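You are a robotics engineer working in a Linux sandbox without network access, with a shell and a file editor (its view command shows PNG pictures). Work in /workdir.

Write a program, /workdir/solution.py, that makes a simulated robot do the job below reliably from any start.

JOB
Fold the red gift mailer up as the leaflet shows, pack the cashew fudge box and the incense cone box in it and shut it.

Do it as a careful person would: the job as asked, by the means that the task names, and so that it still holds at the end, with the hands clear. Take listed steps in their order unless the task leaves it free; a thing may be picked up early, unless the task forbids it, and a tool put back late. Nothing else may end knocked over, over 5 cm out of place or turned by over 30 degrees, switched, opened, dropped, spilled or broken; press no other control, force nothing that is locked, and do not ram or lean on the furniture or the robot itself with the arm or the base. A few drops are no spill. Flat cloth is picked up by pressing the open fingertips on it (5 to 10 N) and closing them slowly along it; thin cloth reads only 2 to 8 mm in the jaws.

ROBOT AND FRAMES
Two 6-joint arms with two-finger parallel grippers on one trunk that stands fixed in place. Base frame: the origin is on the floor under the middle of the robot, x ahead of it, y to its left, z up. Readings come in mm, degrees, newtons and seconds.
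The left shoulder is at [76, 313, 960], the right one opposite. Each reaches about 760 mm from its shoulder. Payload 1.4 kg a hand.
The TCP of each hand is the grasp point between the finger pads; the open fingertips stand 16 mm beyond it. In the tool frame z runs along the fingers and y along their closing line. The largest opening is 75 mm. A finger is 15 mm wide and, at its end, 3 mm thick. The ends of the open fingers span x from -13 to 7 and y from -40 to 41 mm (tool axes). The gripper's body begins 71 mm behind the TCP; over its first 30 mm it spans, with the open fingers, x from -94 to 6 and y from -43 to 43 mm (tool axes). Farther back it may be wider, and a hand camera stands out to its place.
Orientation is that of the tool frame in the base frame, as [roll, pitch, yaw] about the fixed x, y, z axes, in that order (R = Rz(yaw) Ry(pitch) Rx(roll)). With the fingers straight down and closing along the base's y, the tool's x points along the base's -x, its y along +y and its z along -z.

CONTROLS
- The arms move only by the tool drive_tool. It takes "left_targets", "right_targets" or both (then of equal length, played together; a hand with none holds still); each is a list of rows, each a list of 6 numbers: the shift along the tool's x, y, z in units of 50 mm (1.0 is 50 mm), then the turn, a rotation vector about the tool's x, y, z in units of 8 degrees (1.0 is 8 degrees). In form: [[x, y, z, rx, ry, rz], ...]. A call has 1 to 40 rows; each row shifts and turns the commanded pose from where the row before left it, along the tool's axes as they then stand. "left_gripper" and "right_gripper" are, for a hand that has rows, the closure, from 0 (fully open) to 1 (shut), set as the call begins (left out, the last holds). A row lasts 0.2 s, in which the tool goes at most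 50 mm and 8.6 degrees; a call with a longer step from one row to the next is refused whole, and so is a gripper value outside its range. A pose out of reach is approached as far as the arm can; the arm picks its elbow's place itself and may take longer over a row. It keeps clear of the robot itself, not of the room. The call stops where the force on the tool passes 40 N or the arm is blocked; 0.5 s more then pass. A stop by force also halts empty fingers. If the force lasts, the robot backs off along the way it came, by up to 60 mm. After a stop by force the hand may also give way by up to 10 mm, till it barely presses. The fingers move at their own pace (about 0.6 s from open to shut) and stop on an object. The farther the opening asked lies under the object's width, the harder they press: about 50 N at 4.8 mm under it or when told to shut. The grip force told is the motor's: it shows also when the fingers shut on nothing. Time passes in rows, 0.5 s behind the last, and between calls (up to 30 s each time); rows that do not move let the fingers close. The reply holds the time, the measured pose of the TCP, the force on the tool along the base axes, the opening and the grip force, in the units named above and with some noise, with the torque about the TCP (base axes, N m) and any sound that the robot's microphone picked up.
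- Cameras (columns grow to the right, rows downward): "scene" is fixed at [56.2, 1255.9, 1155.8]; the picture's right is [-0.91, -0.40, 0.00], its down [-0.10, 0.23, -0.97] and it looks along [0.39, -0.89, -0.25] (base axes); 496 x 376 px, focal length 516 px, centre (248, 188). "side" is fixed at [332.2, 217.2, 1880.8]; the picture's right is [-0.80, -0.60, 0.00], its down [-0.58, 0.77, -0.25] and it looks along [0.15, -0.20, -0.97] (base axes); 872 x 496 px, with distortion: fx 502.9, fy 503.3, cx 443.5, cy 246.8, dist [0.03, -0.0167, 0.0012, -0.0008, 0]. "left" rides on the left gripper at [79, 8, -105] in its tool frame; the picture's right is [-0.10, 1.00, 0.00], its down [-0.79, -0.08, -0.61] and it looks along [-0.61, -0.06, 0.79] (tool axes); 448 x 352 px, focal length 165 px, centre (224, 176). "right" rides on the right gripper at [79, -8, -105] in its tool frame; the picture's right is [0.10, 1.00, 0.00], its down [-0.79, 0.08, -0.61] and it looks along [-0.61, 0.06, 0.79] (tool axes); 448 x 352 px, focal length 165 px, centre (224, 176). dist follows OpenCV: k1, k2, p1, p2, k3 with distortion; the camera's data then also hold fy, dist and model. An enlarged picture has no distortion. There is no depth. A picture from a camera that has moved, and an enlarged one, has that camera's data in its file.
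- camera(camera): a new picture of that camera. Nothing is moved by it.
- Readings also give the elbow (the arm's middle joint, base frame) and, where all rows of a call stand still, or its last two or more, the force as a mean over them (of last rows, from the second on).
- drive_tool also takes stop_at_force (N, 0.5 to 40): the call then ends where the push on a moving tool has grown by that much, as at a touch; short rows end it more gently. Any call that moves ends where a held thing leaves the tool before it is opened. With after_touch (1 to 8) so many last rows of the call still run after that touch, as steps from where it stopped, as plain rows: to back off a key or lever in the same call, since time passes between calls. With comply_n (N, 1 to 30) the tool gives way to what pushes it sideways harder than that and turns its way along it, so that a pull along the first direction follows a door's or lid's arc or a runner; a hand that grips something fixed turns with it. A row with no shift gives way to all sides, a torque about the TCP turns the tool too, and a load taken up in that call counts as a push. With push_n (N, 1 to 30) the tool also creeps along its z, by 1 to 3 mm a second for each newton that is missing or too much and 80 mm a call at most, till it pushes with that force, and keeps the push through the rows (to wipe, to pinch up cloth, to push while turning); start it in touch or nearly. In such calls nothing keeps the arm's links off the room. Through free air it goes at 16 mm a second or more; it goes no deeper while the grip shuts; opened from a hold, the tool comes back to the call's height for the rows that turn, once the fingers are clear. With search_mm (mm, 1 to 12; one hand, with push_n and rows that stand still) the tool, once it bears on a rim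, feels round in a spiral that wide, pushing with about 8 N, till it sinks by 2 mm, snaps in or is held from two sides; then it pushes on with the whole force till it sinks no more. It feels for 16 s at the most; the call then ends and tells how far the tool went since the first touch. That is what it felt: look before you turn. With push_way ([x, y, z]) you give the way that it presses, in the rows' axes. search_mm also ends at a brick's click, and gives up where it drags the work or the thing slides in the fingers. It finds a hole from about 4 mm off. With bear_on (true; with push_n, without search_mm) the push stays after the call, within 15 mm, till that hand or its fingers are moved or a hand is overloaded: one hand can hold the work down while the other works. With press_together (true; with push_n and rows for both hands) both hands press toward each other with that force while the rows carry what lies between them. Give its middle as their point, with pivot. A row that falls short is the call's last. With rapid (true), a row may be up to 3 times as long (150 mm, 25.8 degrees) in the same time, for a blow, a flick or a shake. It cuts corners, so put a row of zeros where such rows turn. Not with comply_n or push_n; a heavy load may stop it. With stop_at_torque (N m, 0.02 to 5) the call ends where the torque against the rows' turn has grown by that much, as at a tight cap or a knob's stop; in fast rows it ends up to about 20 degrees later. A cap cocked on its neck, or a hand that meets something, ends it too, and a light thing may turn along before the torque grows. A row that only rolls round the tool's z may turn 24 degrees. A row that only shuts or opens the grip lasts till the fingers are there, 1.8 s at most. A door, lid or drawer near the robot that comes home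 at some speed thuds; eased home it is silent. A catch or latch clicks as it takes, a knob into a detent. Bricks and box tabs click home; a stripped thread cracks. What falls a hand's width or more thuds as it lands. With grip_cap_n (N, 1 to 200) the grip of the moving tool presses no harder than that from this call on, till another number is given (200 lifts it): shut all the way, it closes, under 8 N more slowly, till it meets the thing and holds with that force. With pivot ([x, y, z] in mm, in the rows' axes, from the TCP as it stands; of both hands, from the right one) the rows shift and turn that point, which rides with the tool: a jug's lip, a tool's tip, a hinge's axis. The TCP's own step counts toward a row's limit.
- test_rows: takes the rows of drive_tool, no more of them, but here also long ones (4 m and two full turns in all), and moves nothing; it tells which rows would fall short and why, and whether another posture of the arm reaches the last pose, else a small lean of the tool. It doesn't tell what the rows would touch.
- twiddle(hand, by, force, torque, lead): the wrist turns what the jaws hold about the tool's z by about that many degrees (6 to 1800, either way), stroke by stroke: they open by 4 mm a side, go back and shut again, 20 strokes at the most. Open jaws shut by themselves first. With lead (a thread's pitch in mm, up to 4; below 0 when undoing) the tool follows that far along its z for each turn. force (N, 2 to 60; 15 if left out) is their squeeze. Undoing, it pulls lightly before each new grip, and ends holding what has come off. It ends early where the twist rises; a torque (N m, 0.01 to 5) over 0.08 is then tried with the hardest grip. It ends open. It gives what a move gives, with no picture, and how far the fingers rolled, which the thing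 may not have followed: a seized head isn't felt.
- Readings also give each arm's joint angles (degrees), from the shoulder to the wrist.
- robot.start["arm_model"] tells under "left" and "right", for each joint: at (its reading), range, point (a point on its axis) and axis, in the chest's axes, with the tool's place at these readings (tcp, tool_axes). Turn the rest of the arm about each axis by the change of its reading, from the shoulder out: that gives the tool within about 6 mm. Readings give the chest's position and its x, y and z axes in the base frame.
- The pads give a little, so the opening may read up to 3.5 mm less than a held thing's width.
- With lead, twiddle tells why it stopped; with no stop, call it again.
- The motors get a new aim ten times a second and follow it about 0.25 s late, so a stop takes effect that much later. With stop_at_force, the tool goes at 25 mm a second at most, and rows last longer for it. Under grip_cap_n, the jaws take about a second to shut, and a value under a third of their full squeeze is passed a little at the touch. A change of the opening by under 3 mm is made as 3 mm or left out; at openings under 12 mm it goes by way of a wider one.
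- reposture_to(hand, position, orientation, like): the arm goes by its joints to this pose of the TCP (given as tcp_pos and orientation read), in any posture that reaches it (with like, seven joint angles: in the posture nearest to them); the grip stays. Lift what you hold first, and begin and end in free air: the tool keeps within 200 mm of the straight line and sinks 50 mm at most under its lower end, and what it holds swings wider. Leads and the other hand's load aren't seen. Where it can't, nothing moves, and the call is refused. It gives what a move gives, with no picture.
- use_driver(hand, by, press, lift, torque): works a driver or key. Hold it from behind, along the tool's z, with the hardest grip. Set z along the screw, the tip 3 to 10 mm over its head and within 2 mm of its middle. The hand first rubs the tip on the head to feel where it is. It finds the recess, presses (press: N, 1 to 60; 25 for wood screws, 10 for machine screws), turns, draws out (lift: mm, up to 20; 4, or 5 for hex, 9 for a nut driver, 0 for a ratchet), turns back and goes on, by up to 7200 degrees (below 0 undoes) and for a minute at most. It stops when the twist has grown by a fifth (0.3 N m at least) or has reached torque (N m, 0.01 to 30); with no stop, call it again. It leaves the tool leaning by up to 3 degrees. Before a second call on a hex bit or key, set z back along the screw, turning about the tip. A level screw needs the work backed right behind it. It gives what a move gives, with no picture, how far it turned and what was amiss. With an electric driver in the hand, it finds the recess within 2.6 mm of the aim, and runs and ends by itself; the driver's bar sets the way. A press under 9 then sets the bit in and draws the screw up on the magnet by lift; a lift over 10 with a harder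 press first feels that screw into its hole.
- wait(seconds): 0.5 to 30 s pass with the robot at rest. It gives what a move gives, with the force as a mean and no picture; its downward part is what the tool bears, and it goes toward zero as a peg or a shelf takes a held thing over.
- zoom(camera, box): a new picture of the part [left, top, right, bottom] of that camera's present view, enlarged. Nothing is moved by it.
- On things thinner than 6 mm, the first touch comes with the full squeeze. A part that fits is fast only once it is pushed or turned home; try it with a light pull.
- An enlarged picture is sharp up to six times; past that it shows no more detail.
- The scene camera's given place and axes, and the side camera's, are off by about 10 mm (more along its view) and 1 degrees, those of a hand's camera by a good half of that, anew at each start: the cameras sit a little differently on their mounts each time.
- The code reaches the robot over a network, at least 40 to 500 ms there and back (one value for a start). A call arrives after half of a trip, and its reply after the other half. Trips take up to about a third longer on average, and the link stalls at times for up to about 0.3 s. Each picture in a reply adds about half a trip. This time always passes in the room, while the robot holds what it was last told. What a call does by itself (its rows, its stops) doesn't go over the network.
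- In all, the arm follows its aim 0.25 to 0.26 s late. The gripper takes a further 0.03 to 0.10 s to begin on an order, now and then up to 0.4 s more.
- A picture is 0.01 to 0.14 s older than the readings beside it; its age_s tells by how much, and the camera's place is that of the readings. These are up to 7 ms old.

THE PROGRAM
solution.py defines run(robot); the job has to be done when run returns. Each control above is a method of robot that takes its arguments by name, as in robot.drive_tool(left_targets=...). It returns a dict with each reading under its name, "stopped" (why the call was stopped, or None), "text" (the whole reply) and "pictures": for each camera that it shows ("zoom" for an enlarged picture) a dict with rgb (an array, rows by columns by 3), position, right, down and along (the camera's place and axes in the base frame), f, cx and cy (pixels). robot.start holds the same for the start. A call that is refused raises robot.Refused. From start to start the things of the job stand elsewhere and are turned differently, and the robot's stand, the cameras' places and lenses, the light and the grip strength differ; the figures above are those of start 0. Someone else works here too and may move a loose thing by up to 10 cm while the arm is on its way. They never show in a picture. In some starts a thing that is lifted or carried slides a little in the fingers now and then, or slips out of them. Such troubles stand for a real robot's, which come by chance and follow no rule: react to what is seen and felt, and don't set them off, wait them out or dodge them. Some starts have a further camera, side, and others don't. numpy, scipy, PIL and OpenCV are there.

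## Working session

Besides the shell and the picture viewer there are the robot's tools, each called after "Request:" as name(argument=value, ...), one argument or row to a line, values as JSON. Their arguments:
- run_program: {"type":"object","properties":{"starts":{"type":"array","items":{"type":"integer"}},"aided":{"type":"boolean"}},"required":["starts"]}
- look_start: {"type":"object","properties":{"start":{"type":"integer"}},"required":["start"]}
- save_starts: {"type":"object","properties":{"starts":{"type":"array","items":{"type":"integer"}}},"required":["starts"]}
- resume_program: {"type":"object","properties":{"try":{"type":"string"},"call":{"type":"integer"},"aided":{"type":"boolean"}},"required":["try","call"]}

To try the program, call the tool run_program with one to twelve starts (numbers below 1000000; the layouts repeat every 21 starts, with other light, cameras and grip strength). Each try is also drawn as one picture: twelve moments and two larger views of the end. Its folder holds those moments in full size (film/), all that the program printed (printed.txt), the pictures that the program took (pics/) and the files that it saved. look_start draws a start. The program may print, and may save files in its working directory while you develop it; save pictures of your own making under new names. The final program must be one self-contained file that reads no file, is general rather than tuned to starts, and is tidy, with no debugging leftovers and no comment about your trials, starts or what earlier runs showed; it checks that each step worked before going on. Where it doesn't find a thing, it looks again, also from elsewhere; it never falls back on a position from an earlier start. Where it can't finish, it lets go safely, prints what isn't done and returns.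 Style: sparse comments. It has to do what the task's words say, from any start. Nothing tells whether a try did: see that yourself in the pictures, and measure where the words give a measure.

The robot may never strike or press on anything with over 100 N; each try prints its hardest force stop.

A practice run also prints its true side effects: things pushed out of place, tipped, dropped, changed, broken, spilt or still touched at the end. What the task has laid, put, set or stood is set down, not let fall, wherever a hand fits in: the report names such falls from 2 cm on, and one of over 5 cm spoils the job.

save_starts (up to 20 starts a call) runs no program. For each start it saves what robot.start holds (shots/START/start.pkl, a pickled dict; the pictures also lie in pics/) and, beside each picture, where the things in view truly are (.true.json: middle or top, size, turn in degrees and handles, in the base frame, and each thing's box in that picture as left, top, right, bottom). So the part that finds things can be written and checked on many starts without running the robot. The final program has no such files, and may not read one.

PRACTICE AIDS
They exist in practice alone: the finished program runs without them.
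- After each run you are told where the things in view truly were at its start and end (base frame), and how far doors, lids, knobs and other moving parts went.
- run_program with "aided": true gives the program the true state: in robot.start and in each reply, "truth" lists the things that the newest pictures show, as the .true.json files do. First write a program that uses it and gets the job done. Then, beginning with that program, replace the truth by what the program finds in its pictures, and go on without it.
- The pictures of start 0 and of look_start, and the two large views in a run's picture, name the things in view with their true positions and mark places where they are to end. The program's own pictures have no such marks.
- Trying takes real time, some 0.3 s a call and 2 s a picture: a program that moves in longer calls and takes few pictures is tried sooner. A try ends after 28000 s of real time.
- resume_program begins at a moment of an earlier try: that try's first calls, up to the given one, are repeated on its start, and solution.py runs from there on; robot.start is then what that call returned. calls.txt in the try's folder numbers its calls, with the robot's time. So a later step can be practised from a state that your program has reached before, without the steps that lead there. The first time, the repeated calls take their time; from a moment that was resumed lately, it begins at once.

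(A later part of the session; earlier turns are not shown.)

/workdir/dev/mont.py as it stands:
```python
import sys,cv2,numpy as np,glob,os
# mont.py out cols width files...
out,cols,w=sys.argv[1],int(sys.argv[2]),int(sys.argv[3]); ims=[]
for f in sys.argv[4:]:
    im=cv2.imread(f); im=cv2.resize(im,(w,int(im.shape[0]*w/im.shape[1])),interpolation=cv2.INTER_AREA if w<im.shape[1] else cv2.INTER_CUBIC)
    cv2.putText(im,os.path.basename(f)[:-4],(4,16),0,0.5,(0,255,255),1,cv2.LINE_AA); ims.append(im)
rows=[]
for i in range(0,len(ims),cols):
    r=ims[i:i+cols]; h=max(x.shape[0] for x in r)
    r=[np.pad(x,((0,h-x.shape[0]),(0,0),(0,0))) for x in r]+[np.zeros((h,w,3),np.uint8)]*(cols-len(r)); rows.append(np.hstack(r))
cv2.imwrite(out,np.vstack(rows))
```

```bash
cd /workdir; cat dev/base0.py - > /tmp/a.py <<'E'
import glob
f=lambda v:' '.join(f'{x:5.2f}' for x in v)
a,b=[pickle.load(open(x,'rb')) for x in sorted(glob.glob('runs/*/out.pkl'))[-2:]]
for x,y in zip(a,b): print(f'{x[0]:5}',f(x[2]),'|',f(x[3]),'|',f(y[2]))
E
python3 /tmp/a.py
```

```text
pose  -0.43 -1.19 -0.67  1.15  0.05 -1.31 | -0.42 -0.66 -0.96  1.12  0.16 -1.29 | -0.31 -1.16 -0.91  1.17 -0.03 -1.68
+     -0.41 -1.75 -0.16 -0.84 -0.96 -0.90 | -0.54 -0.93 -0.97 -0.71 -0.66 -0.83 | -0.37 -1.28 -0.56 -0.82 -1.07 -1.17
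hold  -0.38 -1.69 -0.22 -0.72 -0.76 -0.77 | -0.56 -0.95 -0.94 -0.71 -0.56 -0.75 | -0.36 -1.25 -0.56 -0.73 -0.87 -1.06
-      0.20  2.01  0.67  1.18  0.60  0.67 |  0.26  1.69  0.92  1.14  0.92  0.45 |  0.20  1.70  0.80  1.13  0.98  0.95
hold   0.16  1.87  0.80  1.01  0.32  0.45 |  0.27  1.69  0.87  1.11  0.83  0.18 |  0.23  1.65  0.86  1.02  1.06  0.89
+     -0.65 -1.45  1.36 -1.50  0.34 -1.36 | -0.46 -1.18  0.84 -0.95  0.37 -1.07 | -0.50 -1.19  0.92 -1.10  0.65 -1.23
hold  -0.63 -1.48  1.42 -1.45  0.38 -1.05 | -0.46 -1.12  0.75 -0.74  0.40 -0.77 | -0.50 -1.15  0.87 -0.81  0.68 -0.92
-      0.28  1.61 -0.84  1.12 -0.87  0.85 |  0.27  1.65 -0.96  1.02 -0.90  0.75 |  0.29  1.70 -1.05  1.29 -1.01  1.15
hold   0.26  1.58 -0.80  0.80 -0.69  0.83 |  0.24  1.71 -1.08  0.96 -0.86  0.52 |  0.28  1.66 -0.98  1.04 -0.84  1.03
pose  -0.51 -1.37  0.80  1.32  1.22 -1.39 | -0.43 -0.42 -1.35  2.63  1.09 -1.44 | -0.52 -2.15  2.37  0.82  1.33 -1.51
+     -0.41 -2.11  0.21 -1.31 -0.77 -0.91 | -0.27 -1.67 -0.45 -0.91 -0.64 -0.42 | -0.24 -1.84 -0.14 -1.29 -0.90 -1.14
hold  -0.42 -1.97  0.70 -1.16 -0.80 -0.90 | -0.30 -1.68 -0.38 -0.79 -0.51 -0.36 | -0.25 -1.80  0.17 -1.10 -0.97 -1.03
-      0.23  2.01  1.25  1.04  1.02  0.76 |  0.44  2.39  0.86  0.88  1.03  0.69 |  0.30  2.31  0.80  1.31  1.22  1.02
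hold   0.24  1.98  1.25  1.06  0.92  0.57 |  0.41  2.40  0.78  0.89  0.82  0.50 |  0.31  2.29  0.78  1.22  1.08  0.81
+     -0.19 -1.42  1.02 -1.52  0.67 -0.90 | -0.38 -0.80 -0.67 -0.04  0.49 -1.20 | -0.15 -2.29  1.32 -1.62  0.90 -1.00
hold  -0.18 -1.43  1.05 -1.43  0.65 -0.59 | -0.31 -0.80 -0.77  0.12  0.56 -0.75 | -0.11 -1.63  1.02 -0.66  0.95 -0.97
-      0.36  2.61 -1.20  1.59 -0.75  1.06 |  0.22  2.16 -0.66  1.16 -0.93  0.88 |  0.24  2.31 -1.22  1.56 -1.05  0.95
hold   0.35  2.64 -1.27  1.65 -0.69  0.92 |  0.24  2.15 -0.76  1.07 -0.65  0.71 |  0.28  2.25 -1.07  1.33 -0.80  0.83
pose  -0.65  1.27 -0.75  1.34 -1.61  1.36 | -0.44  1.66 -0.99  1.23 -1.29  1.31 | -0.67  1.35 -1.05  1.56 -2.08  1.89
+     -0.37 -0.79 -0.82 -1.09 -1.08 -0.94 | -0.47 -0.73 -1.14 -0.77 -1.14 -0.63 | -0.47 -1.13 -0.61 -1.11 -1.61 -1.04
hold  -0.34 -0.75 -0.90 -0.79 -0.88 -0.76 | -0.45 -0.74 -1.09 -0.77 -0.95 -0.45 | -0.46 -1.08 -0.58 -0.94 -1.29 -0.96
-      0.61  1.23  1.40  1.22  1.21  1.16 |  0.28  1.86  0.93  1.02  0.98  0.74 |  0.48  1.24  1.29  1.29  1.08  0.93
hold   0.56  1.13  1.44  1.15  0.76  0.92 |  0.28  1.86  0.87  0.66  0.66  0.40 |  0.46  1.18  1.12  1.22  0.86  0.89
+     -0.33 -0.84  0.96 -1.05  0.58 -0.75 | -0.37 -1.19  0.69 -0.79  0.26 -0.81 | -0.29 -1.08  1.15 -1.46  0.84 -1.01
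hold  -0.31 -0.85  0.97 -0.87  0.49 -0.58 | -0.27 -1.09  0.74 -0.36  0.27 -0.41 | -0.30 -1.02  1.04 -0.95  0.86 -0.74
-      0.32  1.25 -0.87  1.41 -1.15  0.94 |  0.53  1.45 -1.25  1.74 -0.87  0.86 |  0.36  1.31 -1.08  1.46 -1.42  0.93
hold   0.31  1.24 -0.88  1.28 -1.15  0.80 |  0.49  1.45 -1.01  1.24 -0.70  0.55 |  0.33  1.30 -0.82  1.06 -1.11  0.81
step   0.01  0.88 -0.44  0.83 -0.57  0.39 |  0.26  0.97 -0.53  0.81 -0.30  0.26 |  0.01  0.94 -0.41  0.64 -0.66  0.48
step  -0.19  0.49 -0.14  0.61 -0.24  0.04 | -0.05  0.60 -0.11  0.36  0.09 -0.15 | -0.21  0.58 -0.07  0.34 -0.34  0.11
step  -0.44  0.03  0.43  0.11  0.19 -0.32 | -0.34  0.28  0.25  0.01  0.43 -0.50 | -0.51  0.16  0.35 -0.06  0.06 -0.29
step  -0.43 -0.35  0.82 -0.23  0.60 -0.26 | -0.39 -0.12  0.61 -0.24  0.72 -0.45 | -0.44 -0.23  0.83 -0.52  0.51 -0.63
step  -0.45 -0.67  1.14 -0.61  0.87 -0.58 | -0.28 -0.45  1.04 -0.68  0.92 -0.52 | -0.45 -0.62  1.05 -0.57  0.87 -0.59
step  -0.58 -1.10  1.58 -1.07  0.79 -0.78 | -0.34 -0.85  1.07 -0.84  0.80 -0.56 | -0.25 -0.88  1.08 -0.79  1.25 -0.81
step  -0.47 -1.32  1.35 -0.88  0.79 -0.74 | -0.46 -0.70  0.74 -0.66  0.70 -0.68 | -0.49 -1.00  0.94 -0.49  0.92 -0.63
step  -0.44 -1.23  1.06 -0.66  0.97 -0.41 | -0.56 -0.81  0.76 -0.67  0.52 -0.70 | -0.49 -1.05  1.17 -0.87  0.92 -0.91
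step  -0.56 -0.96  0.82 -0.44  0.82 -0.42 | -0.65 -0.91  0.76 -0.63  0.40 -0.64 | -0.44 -1.09  1.35 -1.05  0.93 -1.01
step  -0.40 -1.00  1.04 -0.55  0.83 -0.40 | -0.47 -0.83  0.81 -0.78  0.62 -0.72 | -0.29 -1.03  1.34 -1.15  1.17 -0.86
step  -0.31 -1.25  1.54 -1.05  1.07 -0.73 | -0.68 -0.83  0.78 -0.74  0.40 -0.77 | -0.37 -1.14  1.43 -1.14  1.11 -0.83
step  -0.50 -1.19  1.23 -1.01  0.66 -0.73 | -0.53 -0.62  0.29 -0.22  0.53 -0.34 | -0.61 -1.10  1.07 -0.86  0.67 -0.92
wait  -0.50 -1.22  1.29 -1.11  0.62 -0.68 | -0.53 -0.61  0.32 -0.27  0.53 -0.34 | -0.60 -1.10  1.06 -0.69  0.51 -0.97
```

```bash
mkdir -p /workdir/src; cd /workdir; cat > src/a_core.py <<'E'
import cv2
import numpy as np
from scipy.optimize import least_squares
from scipy.spatial.transform import Rotation

HANDS = ("left", "right")
EX, EY, EZ = np.eye(3)


class Failed(Exception):
    pass


# ---------------------------------------------------------------- geometry

def vec(*a):
    return np.array(a if len(a) > 1 else a[0], float)


def norm(v):
    return np.linalg.norm(v, axis=-1)


def unit(v):
    v = vec(v)
    return v / np.maximum(norm(v), 1e-9)[..., None]


def sind(a):
    return np.sin(np.radians(a))


def cosd(a):
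    return np.cos(np.radians(a))


def atand(y, x):
    return np.degrees(np.arctan2(y, x))


def wrap(a):
    return (a + 180) % 360 - 180


def rot(v):
    return Rotation.from_rotvec(np.radians(v)).as_matrix()


def rotvec(R):
    return np.degrees(Rotation.from_matrix(R).as_rotvec())


def about(axis, a):
    """Turn by a (degrees, may be an array) about coordinate axis 0, 1 or 2."""
    a = np.asarray(a, float)
    i, j = (axis + 1) % 3, (axis + 2) % 3
    R = np.zeros(a.shape + (3, 3))
    R[..., axis, axis] = 1
    R[..., i, i] = R[..., j, j] = cosd(a)
    R[..., j, i] = sind(a)
    R[..., i, j] = -R[..., j, i]
    return R


def pose(R=np.eye(3), p=(0, 0, 0)):
    p = vec(p)
    T = np.zeros(np.broadcast_shapes(R.shape[:-2], p.shape[:-1]) + (4, 4))
    T[..., :3, :3], T[..., :3, 3], T[..., 3, 3] = R, p, 1
    return T


def shift(*p):
    return pose(p=vec(*p))


def nudge(x):
    return pose(rot(x[3:6]), x[:3])


def flat_pose(x, y, yaw, z=0.0):
    return pose(about(2, yaw), (x, y, z))


def yaw_of(T):
    return atand(T[1, 0], T[0, 0])


def inv(T):
    R = np.swapaxes(T[..., :3, :3], -1, -2)
    return pose(R, -(R @ T[..., :3, 3:])[..., 0])


def carry(T, P):
    return vec(P) @ T[:3, :3].T + T[:3, 3]


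def blend(S, T, f):
    R = S[:3, :3] @ rot(f * rotvec(S[:3, :3].T @ T[:3, :3]))
    return pose(R, S[:3, 3] + f * (T[:3, 3] - S[:3, 3]))


def facing(z, x):
    """Tool axes with the fingers along z and their straight edge toward x."""
    z = unit(z)
    x = unit(vec(x) - z * (z @ vec(x)))
    return np.c_[x, np.cross(z, x), z]

E
cat > src/b_arm.py <<'E'

# -------------------------------------------------------------------- arms

JOINTS = [0, 1, 3, 4, 5, 6]
LOWEST = vec(-140, -60, 24, -85, 6, -114)
HIGHEST = vec(165, 112, 168, 85, 174, 114)
STIFFNESS = vec(1.4, 1.4, 1.4, 0.175, 0.175, 0.175)  # N m per degree
FLANGE = vec([[0, 0, 1], [0, 1, 0], [-1, 0, 0]])
WRIST = vec(-44, 0, -166.3)
TIP = vec(0, 0, 16)

# Error model of an arm: base pose, joint zeros, play, sag and camera mount.
ERROR_MEAN = np.r_[np.zeros(12), 0, .1, .05, .15, .12, .2, 0, .02, .02, .35, .35, 0, np.zeros(6)]
ERROR_SPREAD = np.r_[8, 8, 8, 1, 1.2, 1, .7, 1.2, 1.2, 2.5, 2.5, 2.5,
                     .15, .01, .01, .1, .1, .2, .001, .03, .03, .2, .2, .001, 7, 7, 9, .6, .6, .6]


class Arm:
    def __init__(self, name, model, chest):
        self.name = name
        self.side = 1 if name == "left" else -1
        self.root = vec(*model["point"][0][:2], model["point"][1][2]) + chest
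        self.error = ERROR_MEAN.copy()
        self.trim = np.zeros(3)
        self.mount = np.eye(4)
        self.q = self.goal = self.sent = None
        self.way = np.zeros(6)
        self.bias = np.zeros(6)
        self.force = np.zeros(3)
        self.point = TIP
        self.opening = self.width = 75.0

    def chain(self, q):
        """Tool pose, joint points and joint axes of the ideal arm."""
        q = np.moveaxis(vec(q), -1, 0)
        R1 = about(2, -self.side * q[0])
        R2, R3, R4 = (R1 @ about(1, a) for a in (q[1], q[1] + q[2] - 90, q[1] + q[2] + q[3] - 90))
        R5 = R4 @ about(2, self.side * (q[4] - 90))
        R = R5 @ about(0, -self.side * q[5]) @ FLANGE
        shoulder = self.root + 20 * R1[..., 0]
        elbow = shoulder + 264 * R2[..., 2]
        cuff = elbow + R3 @ vec(245, 0, 60)
        wrist = cuff + 74 * R4[..., 0]
        points = np.stack([self.root + 0 * elbow, shoulder, elbow, cuff, wrist, wrist], -2)
        axes = np.stack([-self.side * R1[..., 2], R1[..., 1], R1[..., 1], R1[..., 1],
                         self.side * R4[..., 2], -self.side * R5[..., 0]], -2)
        return pose(R, wrist - R @ WRIST), points, axes

    def solve(self, T):
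        """Joint angles of the ideal arm; the elbow reads under its limit where T is too far."""
        R = T[..., :3, :3]
        w = T[..., :3, 3] + R @ WRIST - self.root
        turn = atand(w[..., 1], w[..., 0])
        L = about(2, -turn) @ R @ FLANGE.T
        pitch = atand(-L[..., 2, 0], L[..., 0, 0])
        swing = np.degrees(np.arcsin(np.clip(L[..., 1, 0], -1, 1)))
        roll = atand(-L[..., 1, 2], L[..., 1, 1])
        r = np.hypot(w[..., 0], w[..., 1]) - 20 - 74 * cosd(pitch)
        z = w[..., 2] + 74 * sind(pitch)
        fore = np.hypot(245, 60)
        c = (r * r + z * z - 264 ** 2 - fore ** 2) / (2 * 264 * fore)
        bend = np.degrees(np.arccos(np.clip(c, -1, 1)))
        q2 = atand(r, z) - atand(fore * sind(bend), 264 + fore * cosd(bend))
        q3 = bend + atand(60, 245)
        return np.stack([-self.side * turn, q2, q3 - 100 * np.maximum(c - 1, 0), pitch + 90 - q2 - q3,
                         90 + self.side * swing, -self.side * roll], -1)

    def weight(self, q):
        """Torque of gravity on each joint."""
        T, P, X = self.chain(q)
        P = np.moveaxis(P, -2, 0)
        hand = T[..., :3, 3] + T[..., :3, :3] @ vec(-42, 0, -92)
        links = [(0, P[0]), (1.24, (P[1] + P[2]) / 2), (.85, (P[2] + P[3]) / 2),
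                 (.46, (P[3] + 3 * P[4]) / 4), (.35, P[4]), (.55, hand)]
        arms = np.stack([sum(m * (c - P[i]) for m, c in links[i:]) for i in range(6)], -2)
        return 9.81e-3 * (X[..., 1] * arms[..., 0] - X[..., 0] * arms[..., 1])

    def slack(self, q, way, error):
        load = self.weight(q)
        play = np.tanh(load / 0.02)
        play[..., 0] = way
        return error[6:12] + error[12:18] * play + error[18:24] * load

    def footing(self, error):
        return shift(self.root) @ nudge(error[:6]) @ shift(-self.root)

    def model(self, q, way, error):
        return self.footing(error) @ self.chain(q + self.slack(q, way, error))[0]

    def tool(self, q=None):
        """Where the tool truly is at the motor angles q."""
        return shift(self.trim) @ self.model(self.q if q is None else q, 0, self.error)

    def angles(self, T):
        q = self.solve(inv(shift(self.trim) @ self.footing(self.error)) @ T)
        return q - self.slack(q - self.error[6:12], 0, self.error)

    def at(self, point=None):
        return carry(self.tool(), self.point if point is None else point)

    def lever(self, q, point):
        """Motion of a tool point (m) per radian of each joint."""
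        T, P, X = self.chain(q)
        return np.cross(X, carry(T, point) - P) / 1000

    def friction(self, q):
        return vec(.37, .45 + .115 * abs(self.weight(q)[1]), 1, .9, .8, .7)

    def command(self, q, force):
        """Motor aims that hold q against friction while the tool pushes with force."""
        aim = q + self.way * self.friction(q) - vec(0, .25, 0, .1, 0, 0) + self.bias
        aim += self.lever(q, self.point) @ force / STIFFNESS
        return np.clip(aim, LOWEST - 2.5, HIGHEST + 2.5)

    def push(self):
        """Force that the tool exerts, from how far the three big joints trail their aims."""
        lag = (self.sent - self.q - self.way * self.friction(self.q) + vec(0, .25, 0, .1, 0, 0)) * STIFFNESS
        trust = 1 / (STIFFNESS * self.friction(self.q))
        return np.linalg.lstsq(self.lever(self.q, self.point) * trust[:, None], lag * trust, rcond=None)[0]


def room_in_joints(q):
    return np.minimum(q - LOWEST, HIGHEST - q).min(-1)


class Body:
    """Moves both arms along true poses, making up for their friction and softness."""

    def __init__(self, robot):
        self.robot = robot
        start = robot.start
        self.arms = {h: Arm(h, start["arm_model"][h], np.round(start["chest position"])) for h in HANDS}
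        self.left, self.right = self.arms.values()
        self.heard = ""
        self.read(start)
        for arm in self.arms.values():
            arm.goal = arm.sent = arm.q

    def other(self, arm):
        return self.right if arm is self.left else self.left

    def read(self, reply):
        for h, arm in self.arms.items():
            R = Rotation.from_euler("xyz", reply[h + "_orientation"], degrees=True).as_matrix()
            arm.q = arm.solve(pose(R, reply[h + "_tcp_pos"]))
            arm.width = reply[h + "_gripper_width"]
        self.reply = reply

    def reposture(self, arm, q):
        T = arm.chain(q)[0]
        angles = Rotation.from_matrix(T[:3, :3]).as_euler("xyz", degrees=True)
        self.read(self.robot.reposture_to(hand=arm.name, position=T[:3, 3].tolist(), orientation=angles.tolist(),
                                          like=np.insert(q, 2, 0).tolist()))
        arm.way = np.clip((q - arm.q) / arm.friction(q), -1, 1)
        arm.sent, arm.goal = q, arm.q

    def drive(self, plans, rest=0, **options):
        """plans: for each arm a list of (motor angles, force), one for each row."""
        count = max(1, max(len(p) for p in plans.values()) + rest)
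        aims = {}
        for arm, plan in plans.items():
            aims[arm] = [arm.sent]
            for i in range(count):
                q, arm.force = plan[min(i, len(plan) - 1)] if plan else (arm.goal, arm.force)
                arm.way = np.clip(arm.way + (q - arm.goal) / 0.12, -1, 1)
                arm.bias *= np.exp(-np.abs(q - arm.goal) / 3)
                arm.goal = q
                aims[arm].append(arm.command(q, arm.force))
        rows = {arm: [] for arm in plans}
        for i in range(count):
            for parts in range(1, 40):
                steps = {}
                for arm in plans:
                    T = arm.chain(np.linspace(aims[arm][i], aims[arm][i + 1], parts + 1))[0]
                    D = inv(T[:-1]) @ T[1:]
                    steps[arm] = np.c_[D[:, :3, 3] / 50, rotvec(D[:, :3, :3]) / 8]
                if all(norm(s.reshape(-1, 3)).max() < 0.99 for s in steps.values()):
                    break
            for arm in plans:
                rows[arm] += steps[arm].tolist()
        for arm in plans:
            arm.sent = aims[arm][-1]
        for i in range(0, len(rows[arm]), 40):
            call = dict(options)
            for arm in plans:
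                call[arm.name + "_targets"] = rows[arm][i:i + 40]
                call[arm.name + "_gripper"] = float(np.clip(1 - arm.opening / 75, 0, 1))
            self.read(self.robot.drive_tool(**call))
            self.heard += self.reply["text"]
            if self.reply["stopped"] or "out of reach" in self.reply["text"]:
                for arm in plans:
                    arm.goal = arm.sent = arm.q
                    arm.way, arm.force = np.zeros(6), np.zeros(3)
                raise Failed("an arm was stopped: " + str(self.reply["stopped"] or "out of reach"))

    def track(self, arm, way, step=12.0, turn=6.0):
        """Rows through poses of the arm's working point; each is T or (T, force)."""
        S, F = arm.tool(arm.goal) @ shift(arm.point), arm.force
        poses, forces = [], []
        for item in way:
            T, G = item if isinstance(item, tuple) else (item, np.zeros(3))
            n = int(np.ceil(max(norm(T[:3, 3] - S[:3, 3]) / step, norm(rotvec(S[:3, :3].T @ T[:3, :3])) / turn,
                                norm(G - F) / 2.5, 0.5)))
            for f in np.arange(1, n + 1) / n:
                poses.append(blend(S, T, f) @ shift(-arm.point))
                forces.append(F + f * (G - F))
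            S, F = T, G
        q = arm.angles(np.array(poses))
        if room_in_joints(q).min() < -3:
            raise Failed(f"a move is beyond the {arm.name} arm's reach")
        return list(zip(q, forces))

    def move(self, arm, *way, step=12.0, turn=6.0, rest=0):
        self.drive({arm: self.track(arm, way, step, turn)}, rest)

    def swing(self, goals, rest=0):
        """Move by the joints through the given lists of angles."""
        plans = {}
        for arm, stops in goals.items():
            plans[arm], q = [], arm.goal
            for stop in stops:
                n = int(np.abs(stop - q).max() / 5) + 1
                plans[arm] += [(a, np.zeros(3)) for a in np.linspace(q, stop, n + 1)[1:]]
                q = stop
        self.drive(plans, rest)

    def settle(self, arm, within=1.2, tries=4):
        for _ in range(tries):
            if norm(arm.at() - carry(arm.tool(arm.goal), arm.point)) < within:
                return
            miss = arm.goal - arm.q
            off = np.abs(miss) * norm(arm.lever(arm.q, arm.point)) * 17.5 > within / 2
            back = off & (miss * arm.way < 0.9 * np.abs(miss))
            arm.bias = np.where(back, 0, arm.bias + 0.8 * np.clip(miss, -1, 1) * off)
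            arm.way = np.where(off, np.sign(miss), arm.way)
            self.drive({arm: []})

    def grip(self, arm, opening, rest=3, **options):
        arm.opening = opening
        self.drive({arm: []}, rest, **options)

E
cat > dev/aid.py <<'E'
import pickle, time
np.set_printoptions(precision=1, suppress=True, linewidth=220)
SH={'front wall':'F','back wall':'B','lid':'lid','tuck flap':'tuck','left lid wing':'wL','right lid wing':'wR','left front ear':'eFL','right front ear':'eFR','left back ear':'eBL','right back ear':'eBR','left outer wall':'oL','right outer wall':'oR','left wall top':'tL','right wall top':'tR','left inner wall':'iL','right inner wall':'iR'}
class Spy:
    def __init__(s,robot,n=0): s.r=robot; s.start=robot.start; s.Refused=robot.Refused; s.n=n; s.truth={}; s.fresh=set(); s.note(robot.start); s.t0=time.time()
    def note(s,r):
        s.fresh=set()
        for t in r.get('truth') or []:
            k=SH.get(t['name'][16:],t['name']); s.truth[k]=t; s.fresh.add(k)
    def __getattr__(s,name):
        def f(**k):
            r=getattr(s.r,name)(**k); s.n+=1; s.note(r)
            if name in('drive_tool','reposture_to','wait'):
                odd=[l for l in r['text'].split('\n') if not l.startswith(('clock','left_','right_','chest','left joints','right joints'))]
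                if odd: log('  !!',s.n,odd)
            return r
        return f
    def mailer(s):
        t=s.truth['red gift mailer']; return flat_pose(*t['centre'][:2],t['yaw'],740)
    def line(s,keys=None):
        if 'red gift mailer' not in s.truth: return ''
        t=s.truth['red gift mailer']
        return f"M{[int(x) for x in t['centre']]} {t['yaw']:.0f} t{t['tilt']} "+' '.join(f"{k}={s.truth[k]['now']:.0f}"+('' if k in s.fresh else '?') for k in SH.values() if k in s.truth and (k in keys if keys else abs(s.truth[k]['now'])>=1))
_LOG=open('log.txt','w')
def log(*a): print(*a,file=_LOG,flush=True)
def zoom_at(robot,c,name,P,half):
    d=vec(P)-c['position']; z=d@c['along']
    x=c['cx']+c['f']*(d@c['right'])/z; y=c['cy']+c['f']*(d@c['down'])/z; H,W=c['rgb'].shape[:2]
    b=min(half*c['f']/z,H/2); a=b*W/H
    x=np.clip(x,a,W-a); y=np.clip(y,b,H-b)
    return robot.zoom(camera=name,box=[int(x-a),int(y-b),int(x+a),int(y+b)])
E
cat > dev/x0.py <<'E'
def setup(robot):
    global b,L,R,M,r
    r=Spy(robot); b=Body(r); L,R=b.left,b.right
    L.error[:24]=[-5.15,-2.82,0,-.29,-1.7,0, .09,1.15,.23,-1.66,.9,-1.5, 0,.12,.03,.14,.12,.2, 0,.03,-.02,.42,.4,0]
    R.error[:24]=[6.77,2.14,2.43,.29,.18,.06, .57,.87,-.08,3.4,3.77,-1.55, 0,.09,0,.26,.07,.17, 0,-.16,-.13,0,0,0]
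    M=flat_pose(408.7,59,-98.6,740)
    for a in (L,R): b.reposture(a,vec(-15,20,85,70,90,0))
def P(u,v,h,Rm,F=None):
    T=M@pose(Rm,(u,v,h)); return T if F is None else (T,M[:3,:3]@vec(F))
def sh(a,tag=''):
    log(r.n,tag,a.name[0],carry(inv(M),carry(a.tool(a.goal),a.point)),carry(inv(M),a.at()),'F',M[:3,:3].T@a.push(),r.line())
def snap(u,v,h,half=110,cam='scene'): zoom_at(r,r.start['pictures'][cam],cam,carry(M,(u,v,h)),half)
E
cat src/a_core.py src/b_arm.py dev/aid.py dev/x0.py - > solution.py <<'E'
def run(robot):
    setup(robot)
    Rr=facing([-.3,.2,-1],[1,0,0]); R.opening=0
    b.move(R,P(60,20,40,Rr),step=30); sh(R); b.settle(R); sh(R)
    b.move(R,P(60,20,3,Rr),P(60,20,3,Rr,(0,0,-10)),step=5); sh(R)
    for tilt,push in ((30,4),(10,4),(50,4),(30,8)):
        Rl=facing([sind(tilt),0,-cosd(tilt)],[0,-1,0]); L.point=vec(0,38.5,16)
        b.move(L,P(-255,0,70,Rl),step=30); b.move(L,P(-243,0,10,Rl),step=8); sh(L,'TRY'); b.settle(L); sh(L)
        b.move(L,P(-243,0,0,Rl,(0,0,-1.5)),step=3); sh(L)
        b.move(L,P(-235,0,0,Rl,(2,0,-1)),P(-235,0,0,Rl,(push,0,-1)),step=2); sh(L)
        r.camera(camera='left')
        for a in (2,4,8,14,20):
            b.move(L,P(-103-132*cosd(a),0,132*sind(a),Rl,(push*cosd(a),0,-push*sind(a))),step=2); sh(L)
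        if r.truth['oL']['now']+r.truth['iL']['now']+r.truth['tL']['now']>10: break
    r.camera(camera='left')
    for a in (30,45,60,75,90,75,60,45,30):
        b.move(L,P(-103-120*cosd(a),0,120*sind(a),Rl),step=6); sh(L)
        if a==90: r.camera(camera='left')
    r.wait(seconds=10); sh(L)
    snap(-150,0,50)
E
```

```text
(no output)
```

Request:
run_program(
  starts=[1002],
  aided=true,
)

```text
start 1002: the program ran to its end; ended at 82 s after 44 calls; force stops 0; side effects: gift box is still touched; picture: runs/010_start1002/film.png
truly, at the start (base frame, mm): red gift mailer middle [409.0, 59.0, 741.0], turned -99.0 degrees; cashew fudge box middle [378.0, -343.0, 753.0], turned -124.0 degrees; red gift mailer inside top [413.0, 58.0, 743.0], turned -99.0 degrees; incense cone box middle [456.0, -393.0, 752.0], turned -119.0 degrees; red gift mailer left inner wall middle [439.0, 261.0, 741.0], turned to 0.0 degrees (shut 90.0, open 0.0); red gift mailer left front ear middle [337.0, 199.0, 741.0], turned to -0.0 degrees (shut 90.0, open 0.0); red gift mailer left wall top middle [434.0, 227.0, 741.0], turned to 0.0 degrees (shut 90.0, open 0.0); red gift mailer left outer wall middle [429.0, 192.0, 741.0], turned to 0.0 degrees (shut 90.0, open 0.0); gold gift tray middle [416.0, -367.0, 746.0], turned -122.0 degrees; red gift mailer left back ear middle [519.0, 171.0, 741.0], turned to 0.0 degrees (shut 90.0, open 0.0); red gift mailer front wall middle [317.0, 73.0, 741.0], turned to 0.0 degrees (shut 90.0, open 0.0)
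truly, at the end (base frame, mm): red gift mailer middle [409.0, 59.0, 741.0], turned -99.0 degrees; cashew fudge box middle [378.0, -343.0, 753.0], turned -124.0 degrees; red gift mailer inside top [413.0, 58.0, 743.0], turned -99.0 degrees; incense cone box middle [456.0, -393.0, 752.0], turned -119.0 degrees; red gift mailer left inner wall middle [436.0, 238.0, 806.0], turned to 1.4 degrees (shut 90.0, open 0.0); red gift mailer left wall top middle [432.0, 212.0, 783.0], turned to 1.4 degrees (shut 90.0, open 0.0); red gift mailer right outer wall middle [389.0, -75.0, 741.0], turned to 0.0 degrees (shut 90.0, open 0.0); red gift mailer left outer wall middle [428.0, 185.0, 761.0], turned to 38.8 degrees (shut 90.0, open 0.0); red gift mailer right back ear middle [481.0, -81.0, 741.0], turned to 0.0 degrees (shut 90.0, open 0.0); red gift mailer back wall middle [501.0, 45.0, 741.0], turned to 0.0 degrees (shut 90.0, open 0.0); red gift mailer right wall top middle [384.0, -109.0, 742.0], turned to -0.0 degrees (shut 90.0, open 0.0); red gift mailer right front ear middle [299.0, -53.0, 741.0], turned to 0.0 degrees (shut 90.0, open 0.0); red gift mailer left front ear middle [337.0, 198.0, 742.0], turned to -0.0 degrees (shut 90.0, open 0.0); red gift mailer front wall middle [317.0, 73.0, 742.0], turned to 0.0 degrees (shut 90.0, open 0.0); red gift mailer left back ear middle [519.0, 171.0, 742.0], turned to 0.0 degrees (shut 90.0, open 0.0); red gift mailer right inner wall middle [379.0, -143.0, 742.0], turned to -0.0 degrees (shut 90.0, open 0.0)
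truly, parts that move: red gift mailer left inner wall turns from 90 (shut) to 0 (open) degrees: 0 at the start, 0 to 10.7 on the way, 1.4 at the end; red gift mailer left front ear turns from 90 (shut) to 0 (open) degrees: -0 at the start, -0 to -0 on the way, -0 at the end; red gift mailer left wall top turns from 90 (shut) to 0 (open) degrees: 0 at the start, 0 to 11.7 on the way, 1.4 at the end; red gift mailer left outer wall turns from 90 (shut) to 0 (open) degrees: 0 at the start, 0 to 80.4 on the way, 38.8 at the end; red gift mailer left back ear turns from 90 (shut) to 0 (open) degrees: 0 at the start, 0 to 0 on the way, 0 at the end; red gift mailer front wall turns from 90 (shut) to 0 (open) degrees: 0 at the start, 0 to 0 on the way, 0 at the end; red gift mailer left lid wing turns from 90 (shut) to 0 (open) degrees: 0 at the start, 0 to 0 on the way, 0 at the end; red gift mailer back wall turns from 90 (shut) to 0 (open) degrees: -0 at the start, -0 to -0 on the way, 0 at the end
```

```bash
cd /workdir; cat > dev/last.sh <<'E'
#!/bin/bash
# last.sh [cols width] : log + montage of newest run
d=$(ls -d /workdir/runs/* | tail -1); echo $d; cat $d/log.txt; rm -f /tmp/m.png
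python3 /workdir/dev/mont.py /tmp/m.png ${1:-3} ${2:-448} $(ls $d/pics/*.png | grep -v /000_)
E
chmod +x dev/last.sh; dev/last.sh
```

```text
/workdir/runs/010_start1002
3  r [60.1 19.9 40. ] [60.4 17.4 39.6] F [-0.3  0.6 -0.8] M[409, 59, 741] -99 t0 
7  r [60.1 19.9 40. ] [60.3 18.7 38.9] F [ 0.2 -0.1  0.3] M[409, 59, 741] -99 t0 
8  r [60.1 19.9  2.9] [61.4 17.7 12.3] F [ -2.1   2.1 -16.4] M[409, 59, 741] -99 t0 
10 TRY l [-243.   -0.   10.] [-244.2   -1.9   10.4] F [0.2 0.2 0.1] M[409, 59, 741] -99 t0 
13  l [-243.   -0.   10.] [-242.4   -0.7   10.2] F [0.1 0.1 0. ] M[409, 59, 741] -99 t0 
14  l [-243.   -0.    0.] [-243.     0.1   -0.2] F [ 0.2  0.  -1.6] M[409, 59, 741] -99 t0 
15  l [-235.   -0.    0.] [-231.5    0.7    0.5] F [ 3.5 -0.3 -0.9] M[409, 59, 741] -99 t0 
17  l [-234.9   -0.     4.6] [-231.2    0.4    1.3] F [ 3.3 -0.3  0.7] M[409, 59, 741] -99 t0 
18  l [-234.7   -0.     9.2] [-231.4    0.5    7.8] F [ 3.6 -0.2 -0.4] M[409, 59, 741] -99 t0 oL=2
19  l [-233.7   -0.    18.4] [-226.8   -0.2   16.4] F [ 3.  -0.3 -1.2] M[409, 59, 741] -99 t0 iL=1
20  l [-231.1   -0.    31.9] [-211.5   -4.5   32.2] F [ 0.6 -0.1 -1.2] M[409, 59, 741] -99 t0 iL=1
21  l [-227.    -0.    45.2] [-207.8   -2.8   43.8] F [ 0.2 -0.2 -0.4] M[409, 59, 741] -99 t0 iL=1
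23 TRY l [-243.   -0.   10.] [-243.7   -0.3   10.9] F [ 0.1  0.1 -0.9] M[409, 59, 741] -99 t0 iL=1
23  l [-243.   -0.   10.] [-243.7   -0.3   10.9] F [ 0.1  0.1 -0.9] M[409, 59, 741] -99 t0 iL=1
24  l [-243.   -0.    0.] [-243.1   -0.5   -1.1] F [ 0.   0.  -0.8] M[409, 59, 741] -99 t0 iL=1
25  l [-235.   -0.    0.] [-231.8    0.1   -0.1] F [ 3.4 -0.1 -1. ] M[409, 59, 741] -99 t0 iL=1
27  l [-234.9   -0.     4.6] [-231.7   -0.9    2.2] F [ 3.4 -0.   1.2] M[409, 59, 741] -99 t0 iL=1
28  l [-234.7   -0.     9.2] [-231.2   -0.9    7.3] F [3.4 0.  0.1] M[409, 59, 741] -99 t0 oL=3 tL=1 iL=1
29  l [-233.7   -0.    18.4] [-230.4   -0.9   16.1] F [3.4 0.  0.1] M[409, 59, 741] -99 t0 oL=5 tL=3 iL=3
30  l [-231.1   -0.    31.9] [-227.7   -0.7   29.3] F [ 3.3  0.  -0.6] M[409, 59, 741] -99 t0 oL=8 tL=6 iL=5
31  l [-227.    -0.    45.2] [-223.3   -0.7   42.3] F [ 3.1  0.  -0.8] M[409, 59, 741] -99 t0 oL=12 tL=9 iL=8
33  l [-206.9   -0.    60. ] [-214.6   -0.4   61.1] F [1.1 0.2 0.4] M[409, 59, 741] -99 t0 oL=18 tL=12 iL=11
34  l [-187.9   -0.    84.9] [-196.1   -0.    86.7] F [ 1.3  0.1 -0.2] M[409, 59, 741] -99 t0 oL=32 tL=12 iL=11
35  l [-163.    -0.   103.9] [-169.7   -0.1  106.5] F [ 1.1 -0.  -0.3] M[409, 59, 741] -99 t0 oL=48 tL=11 iL=10
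36  l [-134.1   -0.   115.9] [-139.9   -0.5  118.6] F [ 1.  -0.  -0.7] M[409, 59, 741] -99 t0 oL=65 tL=9 iL=8
37  l [-103.    -0.2  120. ] [-109.5   -1.2  122.3] F [ 1.1  0.1 -0.8] M[409, 59, 741] -99 t0 oL=80 tL=8 iL=7
39  l [-134.1   -0.   115.9] [-136.2   -0.5  115.4] F [0.4 0.1 0. ] M[409, 59, 741] -99 t0 oL=71 tL=5 iL=4
40  l [-163.    -0.   103.9] [-165.4   -1.5  103. ] F [0.4 0.1 0.8] M[409, 59, 741] -99 t0 oL=58 tL=4 iL=4
41  l [-187.9   -0.    84.9] [-190.3   -0.7   86.6] F [ 0.4  0.1 -1.1] M[409, 59, 741] -99 t0 oL=47 tL=2 iL=2
42  l [-206.9   -0.    60. ] [-208.7   -1.9   61.7] F [ 0.4  0.1 -0.2] M[409, 59, 741] -99 t0 oL=39 tL=1 iL=1
43  l [-206.9   -0.    60. ] [-208.7   -1.9   61.7] F [ 0.4  0.1 -0.2] M[409, 59, 741] -99 t0 oL=39 tL=1 iL=1
```

View /tmp/m.png

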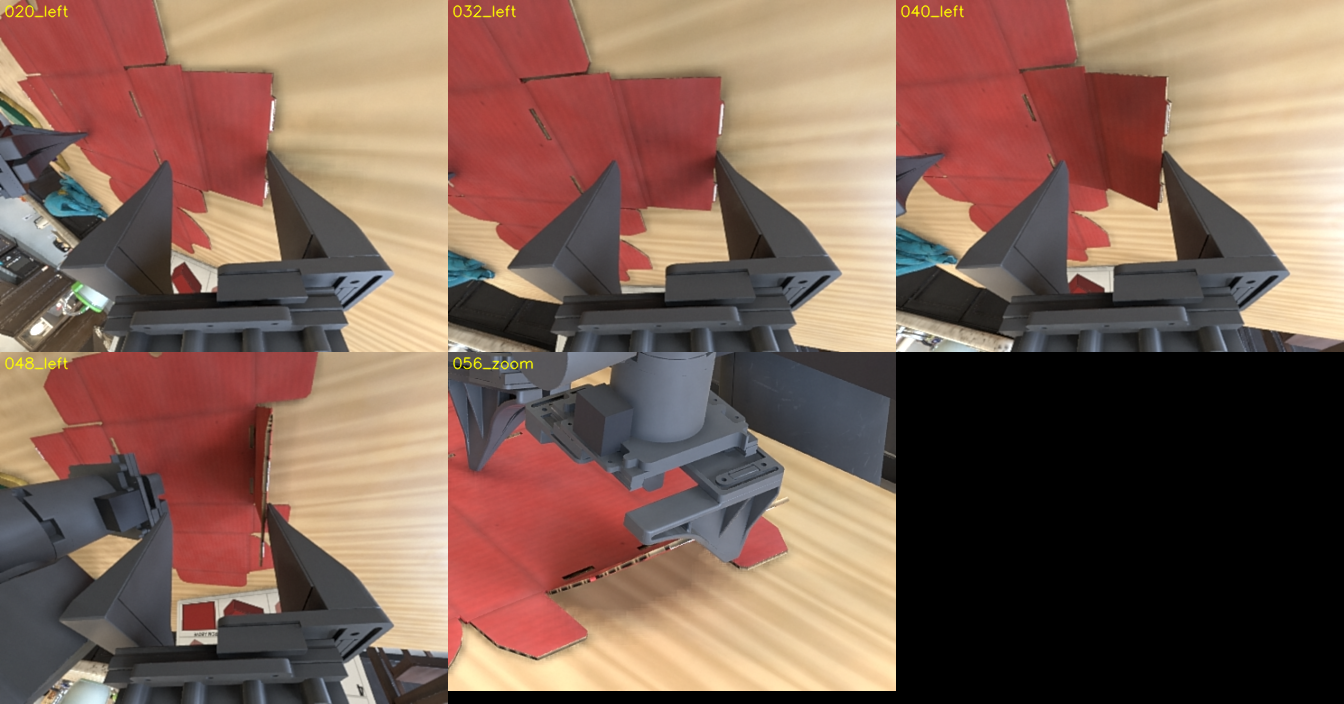

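```bash
cd /workdir; cat src/a_core.py src/b_arm.py dev/aid.py dev/x0.py - > solution.py <<'E'
def run(robot):
    setup(robot)
    Rr=facing([-.5,.2,-1],[1,0,0]); R.opening=0
    b.move(R,P(75,35,40,Rr),step=30)
    b.move(R,P(75,35,10,Rr),P(75,35,10,Rr,(0,0,-10)),step=5); sh(R)
    L.opening=0
    for tilt,push in ((15,4),(25,4),(5,4),(15,7)):
        Rl=facing([0,sind(tilt),-cosd(tilt)],[-1,0,0]); L.point=TIP
        b.move(L,P(-50,-140,70,Rl),step=30); b.move(L,P(-50,-136,10,Rl),step=8); sh(L,'TRY')
        b.move(L,P(-50,-136,0,Rl,(0,0,-1.5)),step=3); sh(L)
        b.move(L,P(-50,-127,0,Rl,(0,2,-1)),P(-50,-127,0,Rl,(0,push,-1)),step=2); sh(L)
        for a in (8,20,35):
            b.move(L,P(-50,-64-63*cosd(a),63*sind(a),Rl,(0,push*cosd(a),-push*sind(a))),step=2); sh(L)
        if r.truth['F']['now']>10: break
    def arc(a,rr=50): return P(-50,-61.5-rr*cosd(a)-4*sind(a),1.5+rr*sind(a)-4*cosd(a),Rl)
    b.move(L,arc(40,56),arc(50),step=4); sh(L)
    for top,hold in ((70,0),(90,0),(90,20),(120,0),(120,0),(120,20),(145,0),(165,0),(175,0),(175,20)):
        b.move(L,*[arc(a) for a in np.linspace(50,top,8)],step=8); 
        if hold: r.wait(seconds=hold)
        sh(L,f'top {top} {hold}')
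        b.move(L,*[arc(a) for a in np.linspace(top,25,8)],step=8); sh(L)
        r.wait(seconds=15); sh(L)
    snap(0,-50,30)
E
```

```text
(no output)
```

Request:
run_program(
  starts=[1002],
  aided=true,
)

```text
start 1002: the program ran to its end; ended at 370 s after 67 calls; force stops 0; side effects: gift box is still touched; picture: runs/011_start1002/film.png
truly, at the start (base frame, mm): red gift mailer middle [409.0, 59.0, 741.0], turned -99.0 degrees; cashew fudge box middle [378.0, -343.0, 753.0], turned -124.0 degrees; red gift mailer inside top [413.0, 58.0, 743.0], turned -99.0 degrees; incense cone box middle [456.0, -393.0, 752.0], turned -119.0 degrees; red gift mailer left inner wall middle [439.0, 261.0, 741.0], turned to 0.0 degrees (shut 90.0, open 0.0); red gift mailer left front ear middle [337.0, 199.0, 741.0], turned to -0.0 degrees (shut 90.0, open 0.0); red gift mailer left wall top middle [434.0, 227.0, 741.0], turned to 0.0 degrees (shut 90.0, open 0.0); red gift mailer left outer wall middle [429.0, 192.0, 741.0], turned to 0.0 degrees (shut 90.0, open 0.0); gold gift tray middle [416.0, -367.0, 746.0], turned -122.0 degrees; red gift mailer left back ear middle [519.0, 171.0, 741.0], turned to 0.0 degrees (shut 90.0, open 0.0); red gift mailer front wall middle [317.0, 73.0, 741.0], turned to 0.0 degrees (shut 90.0, open 0.0)
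truly, at the end (base frame, mm): red gift mailer middle [424.0, 50.0, 741.0], turned -100.0 degrees; cashew fudge box middle [378.0, -343.0, 753.0], turned -124.0 degrees; red gift mailer inside top [428.0, 50.0, 743.0], turned -100.0 degrees; incense cone box middle [456.0, -393.0, 752.0], turned -119.0 degrees; red gift mailer right outer wall middle [400.0, -82.0, 741.0], turned to 0.0 degrees (shut 90.0, open 0.0); red gift mailer front wall middle [332.0, 67.0, 742.0], turned to 0.0 degrees (shut 90.0, open 0.0); red gift mailer right back ear middle [492.0, -91.0, 742.0], turned to 0.0 degrees (shut 90.0, open 0.0); red gift mailer left front ear middle [356.0, 192.0, 742.0], turned to 0.0 degrees (shut 90.0, open 0.0); red gift mailer right wall top middle [394.0, -117.0, 742.0], turned to -0.0 degrees (shut 90.0, open 0.0); red gift mailer back wall middle [515.0, 34.0, 742.0], turned to 0.0 degrees (shut 90.0, open 0.0); red gift mailer right inner wall middle [388.0, -150.0, 742.0], turned to -0.0 degrees (shut 90.0, open 0.0); red gift mailer right front ear middle [311.0, -59.0, 742.0], turned to 0.0 degrees (shut 90.0, open 0.0); red gift mailer right lid wing middle [586.0, -96.0, 742.0], turned to 0.0 degrees (shut 90.0, open 0.0); red gift mailer left outer wall middle [447.0, 183.0, 742.0], turned to 0.0 degrees (shut 90.0, open 0.0); red gift mailer lid middle [605.0, 18.0, 742.0], turned to -0.0 degrees (shut 90.0, open 0.0); red gift mailer left wall top middle [454.0, 218.0, 742.0], turned to -0.0 degrees (shut 90.0, open 0.0)
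truly, parts that move: red gift mailer left inner wall turns from 90 (shut) to 0 (open) degrees: 0 at the start, 0 to 0 on the way, 0 at the end; red gift mailer left front ear turns from 90 (shut) to 0 (open) degrees: -0 at the start, -0 to -0 on the way, 0 at the end; red gift mailer left wall top turns from 90 (shut) to 0 (open) degrees: 0 at the start, 0 to 0 on the way, -0 at the end; red gift mailer left outer wall turns from 90 (shut) to 0 (open) degrees: 0 at the start, 0 to 0.1 on the way, 0 at the end; red gift mailer left back ear turns from 90 (shut) to 0 (open) degrees: 0 at the start, 0 to 0 on the way, 0 at the end; red gift mailer front wall turns from 90 (shut) to 0 (open) degrees: 0 at the start, 0 to 0 on the way, 0 at the end; red gift mailer left lid wing turns from 90 (shut) to 0 (open) degrees: 0 at the start, 0 to 0 on the way, 0 at the end; red gift mailer back wall turns from 90 (shut) to 0 (open) degrees: -0 at the start, -0 to -0 on the way, 0 at the end
```

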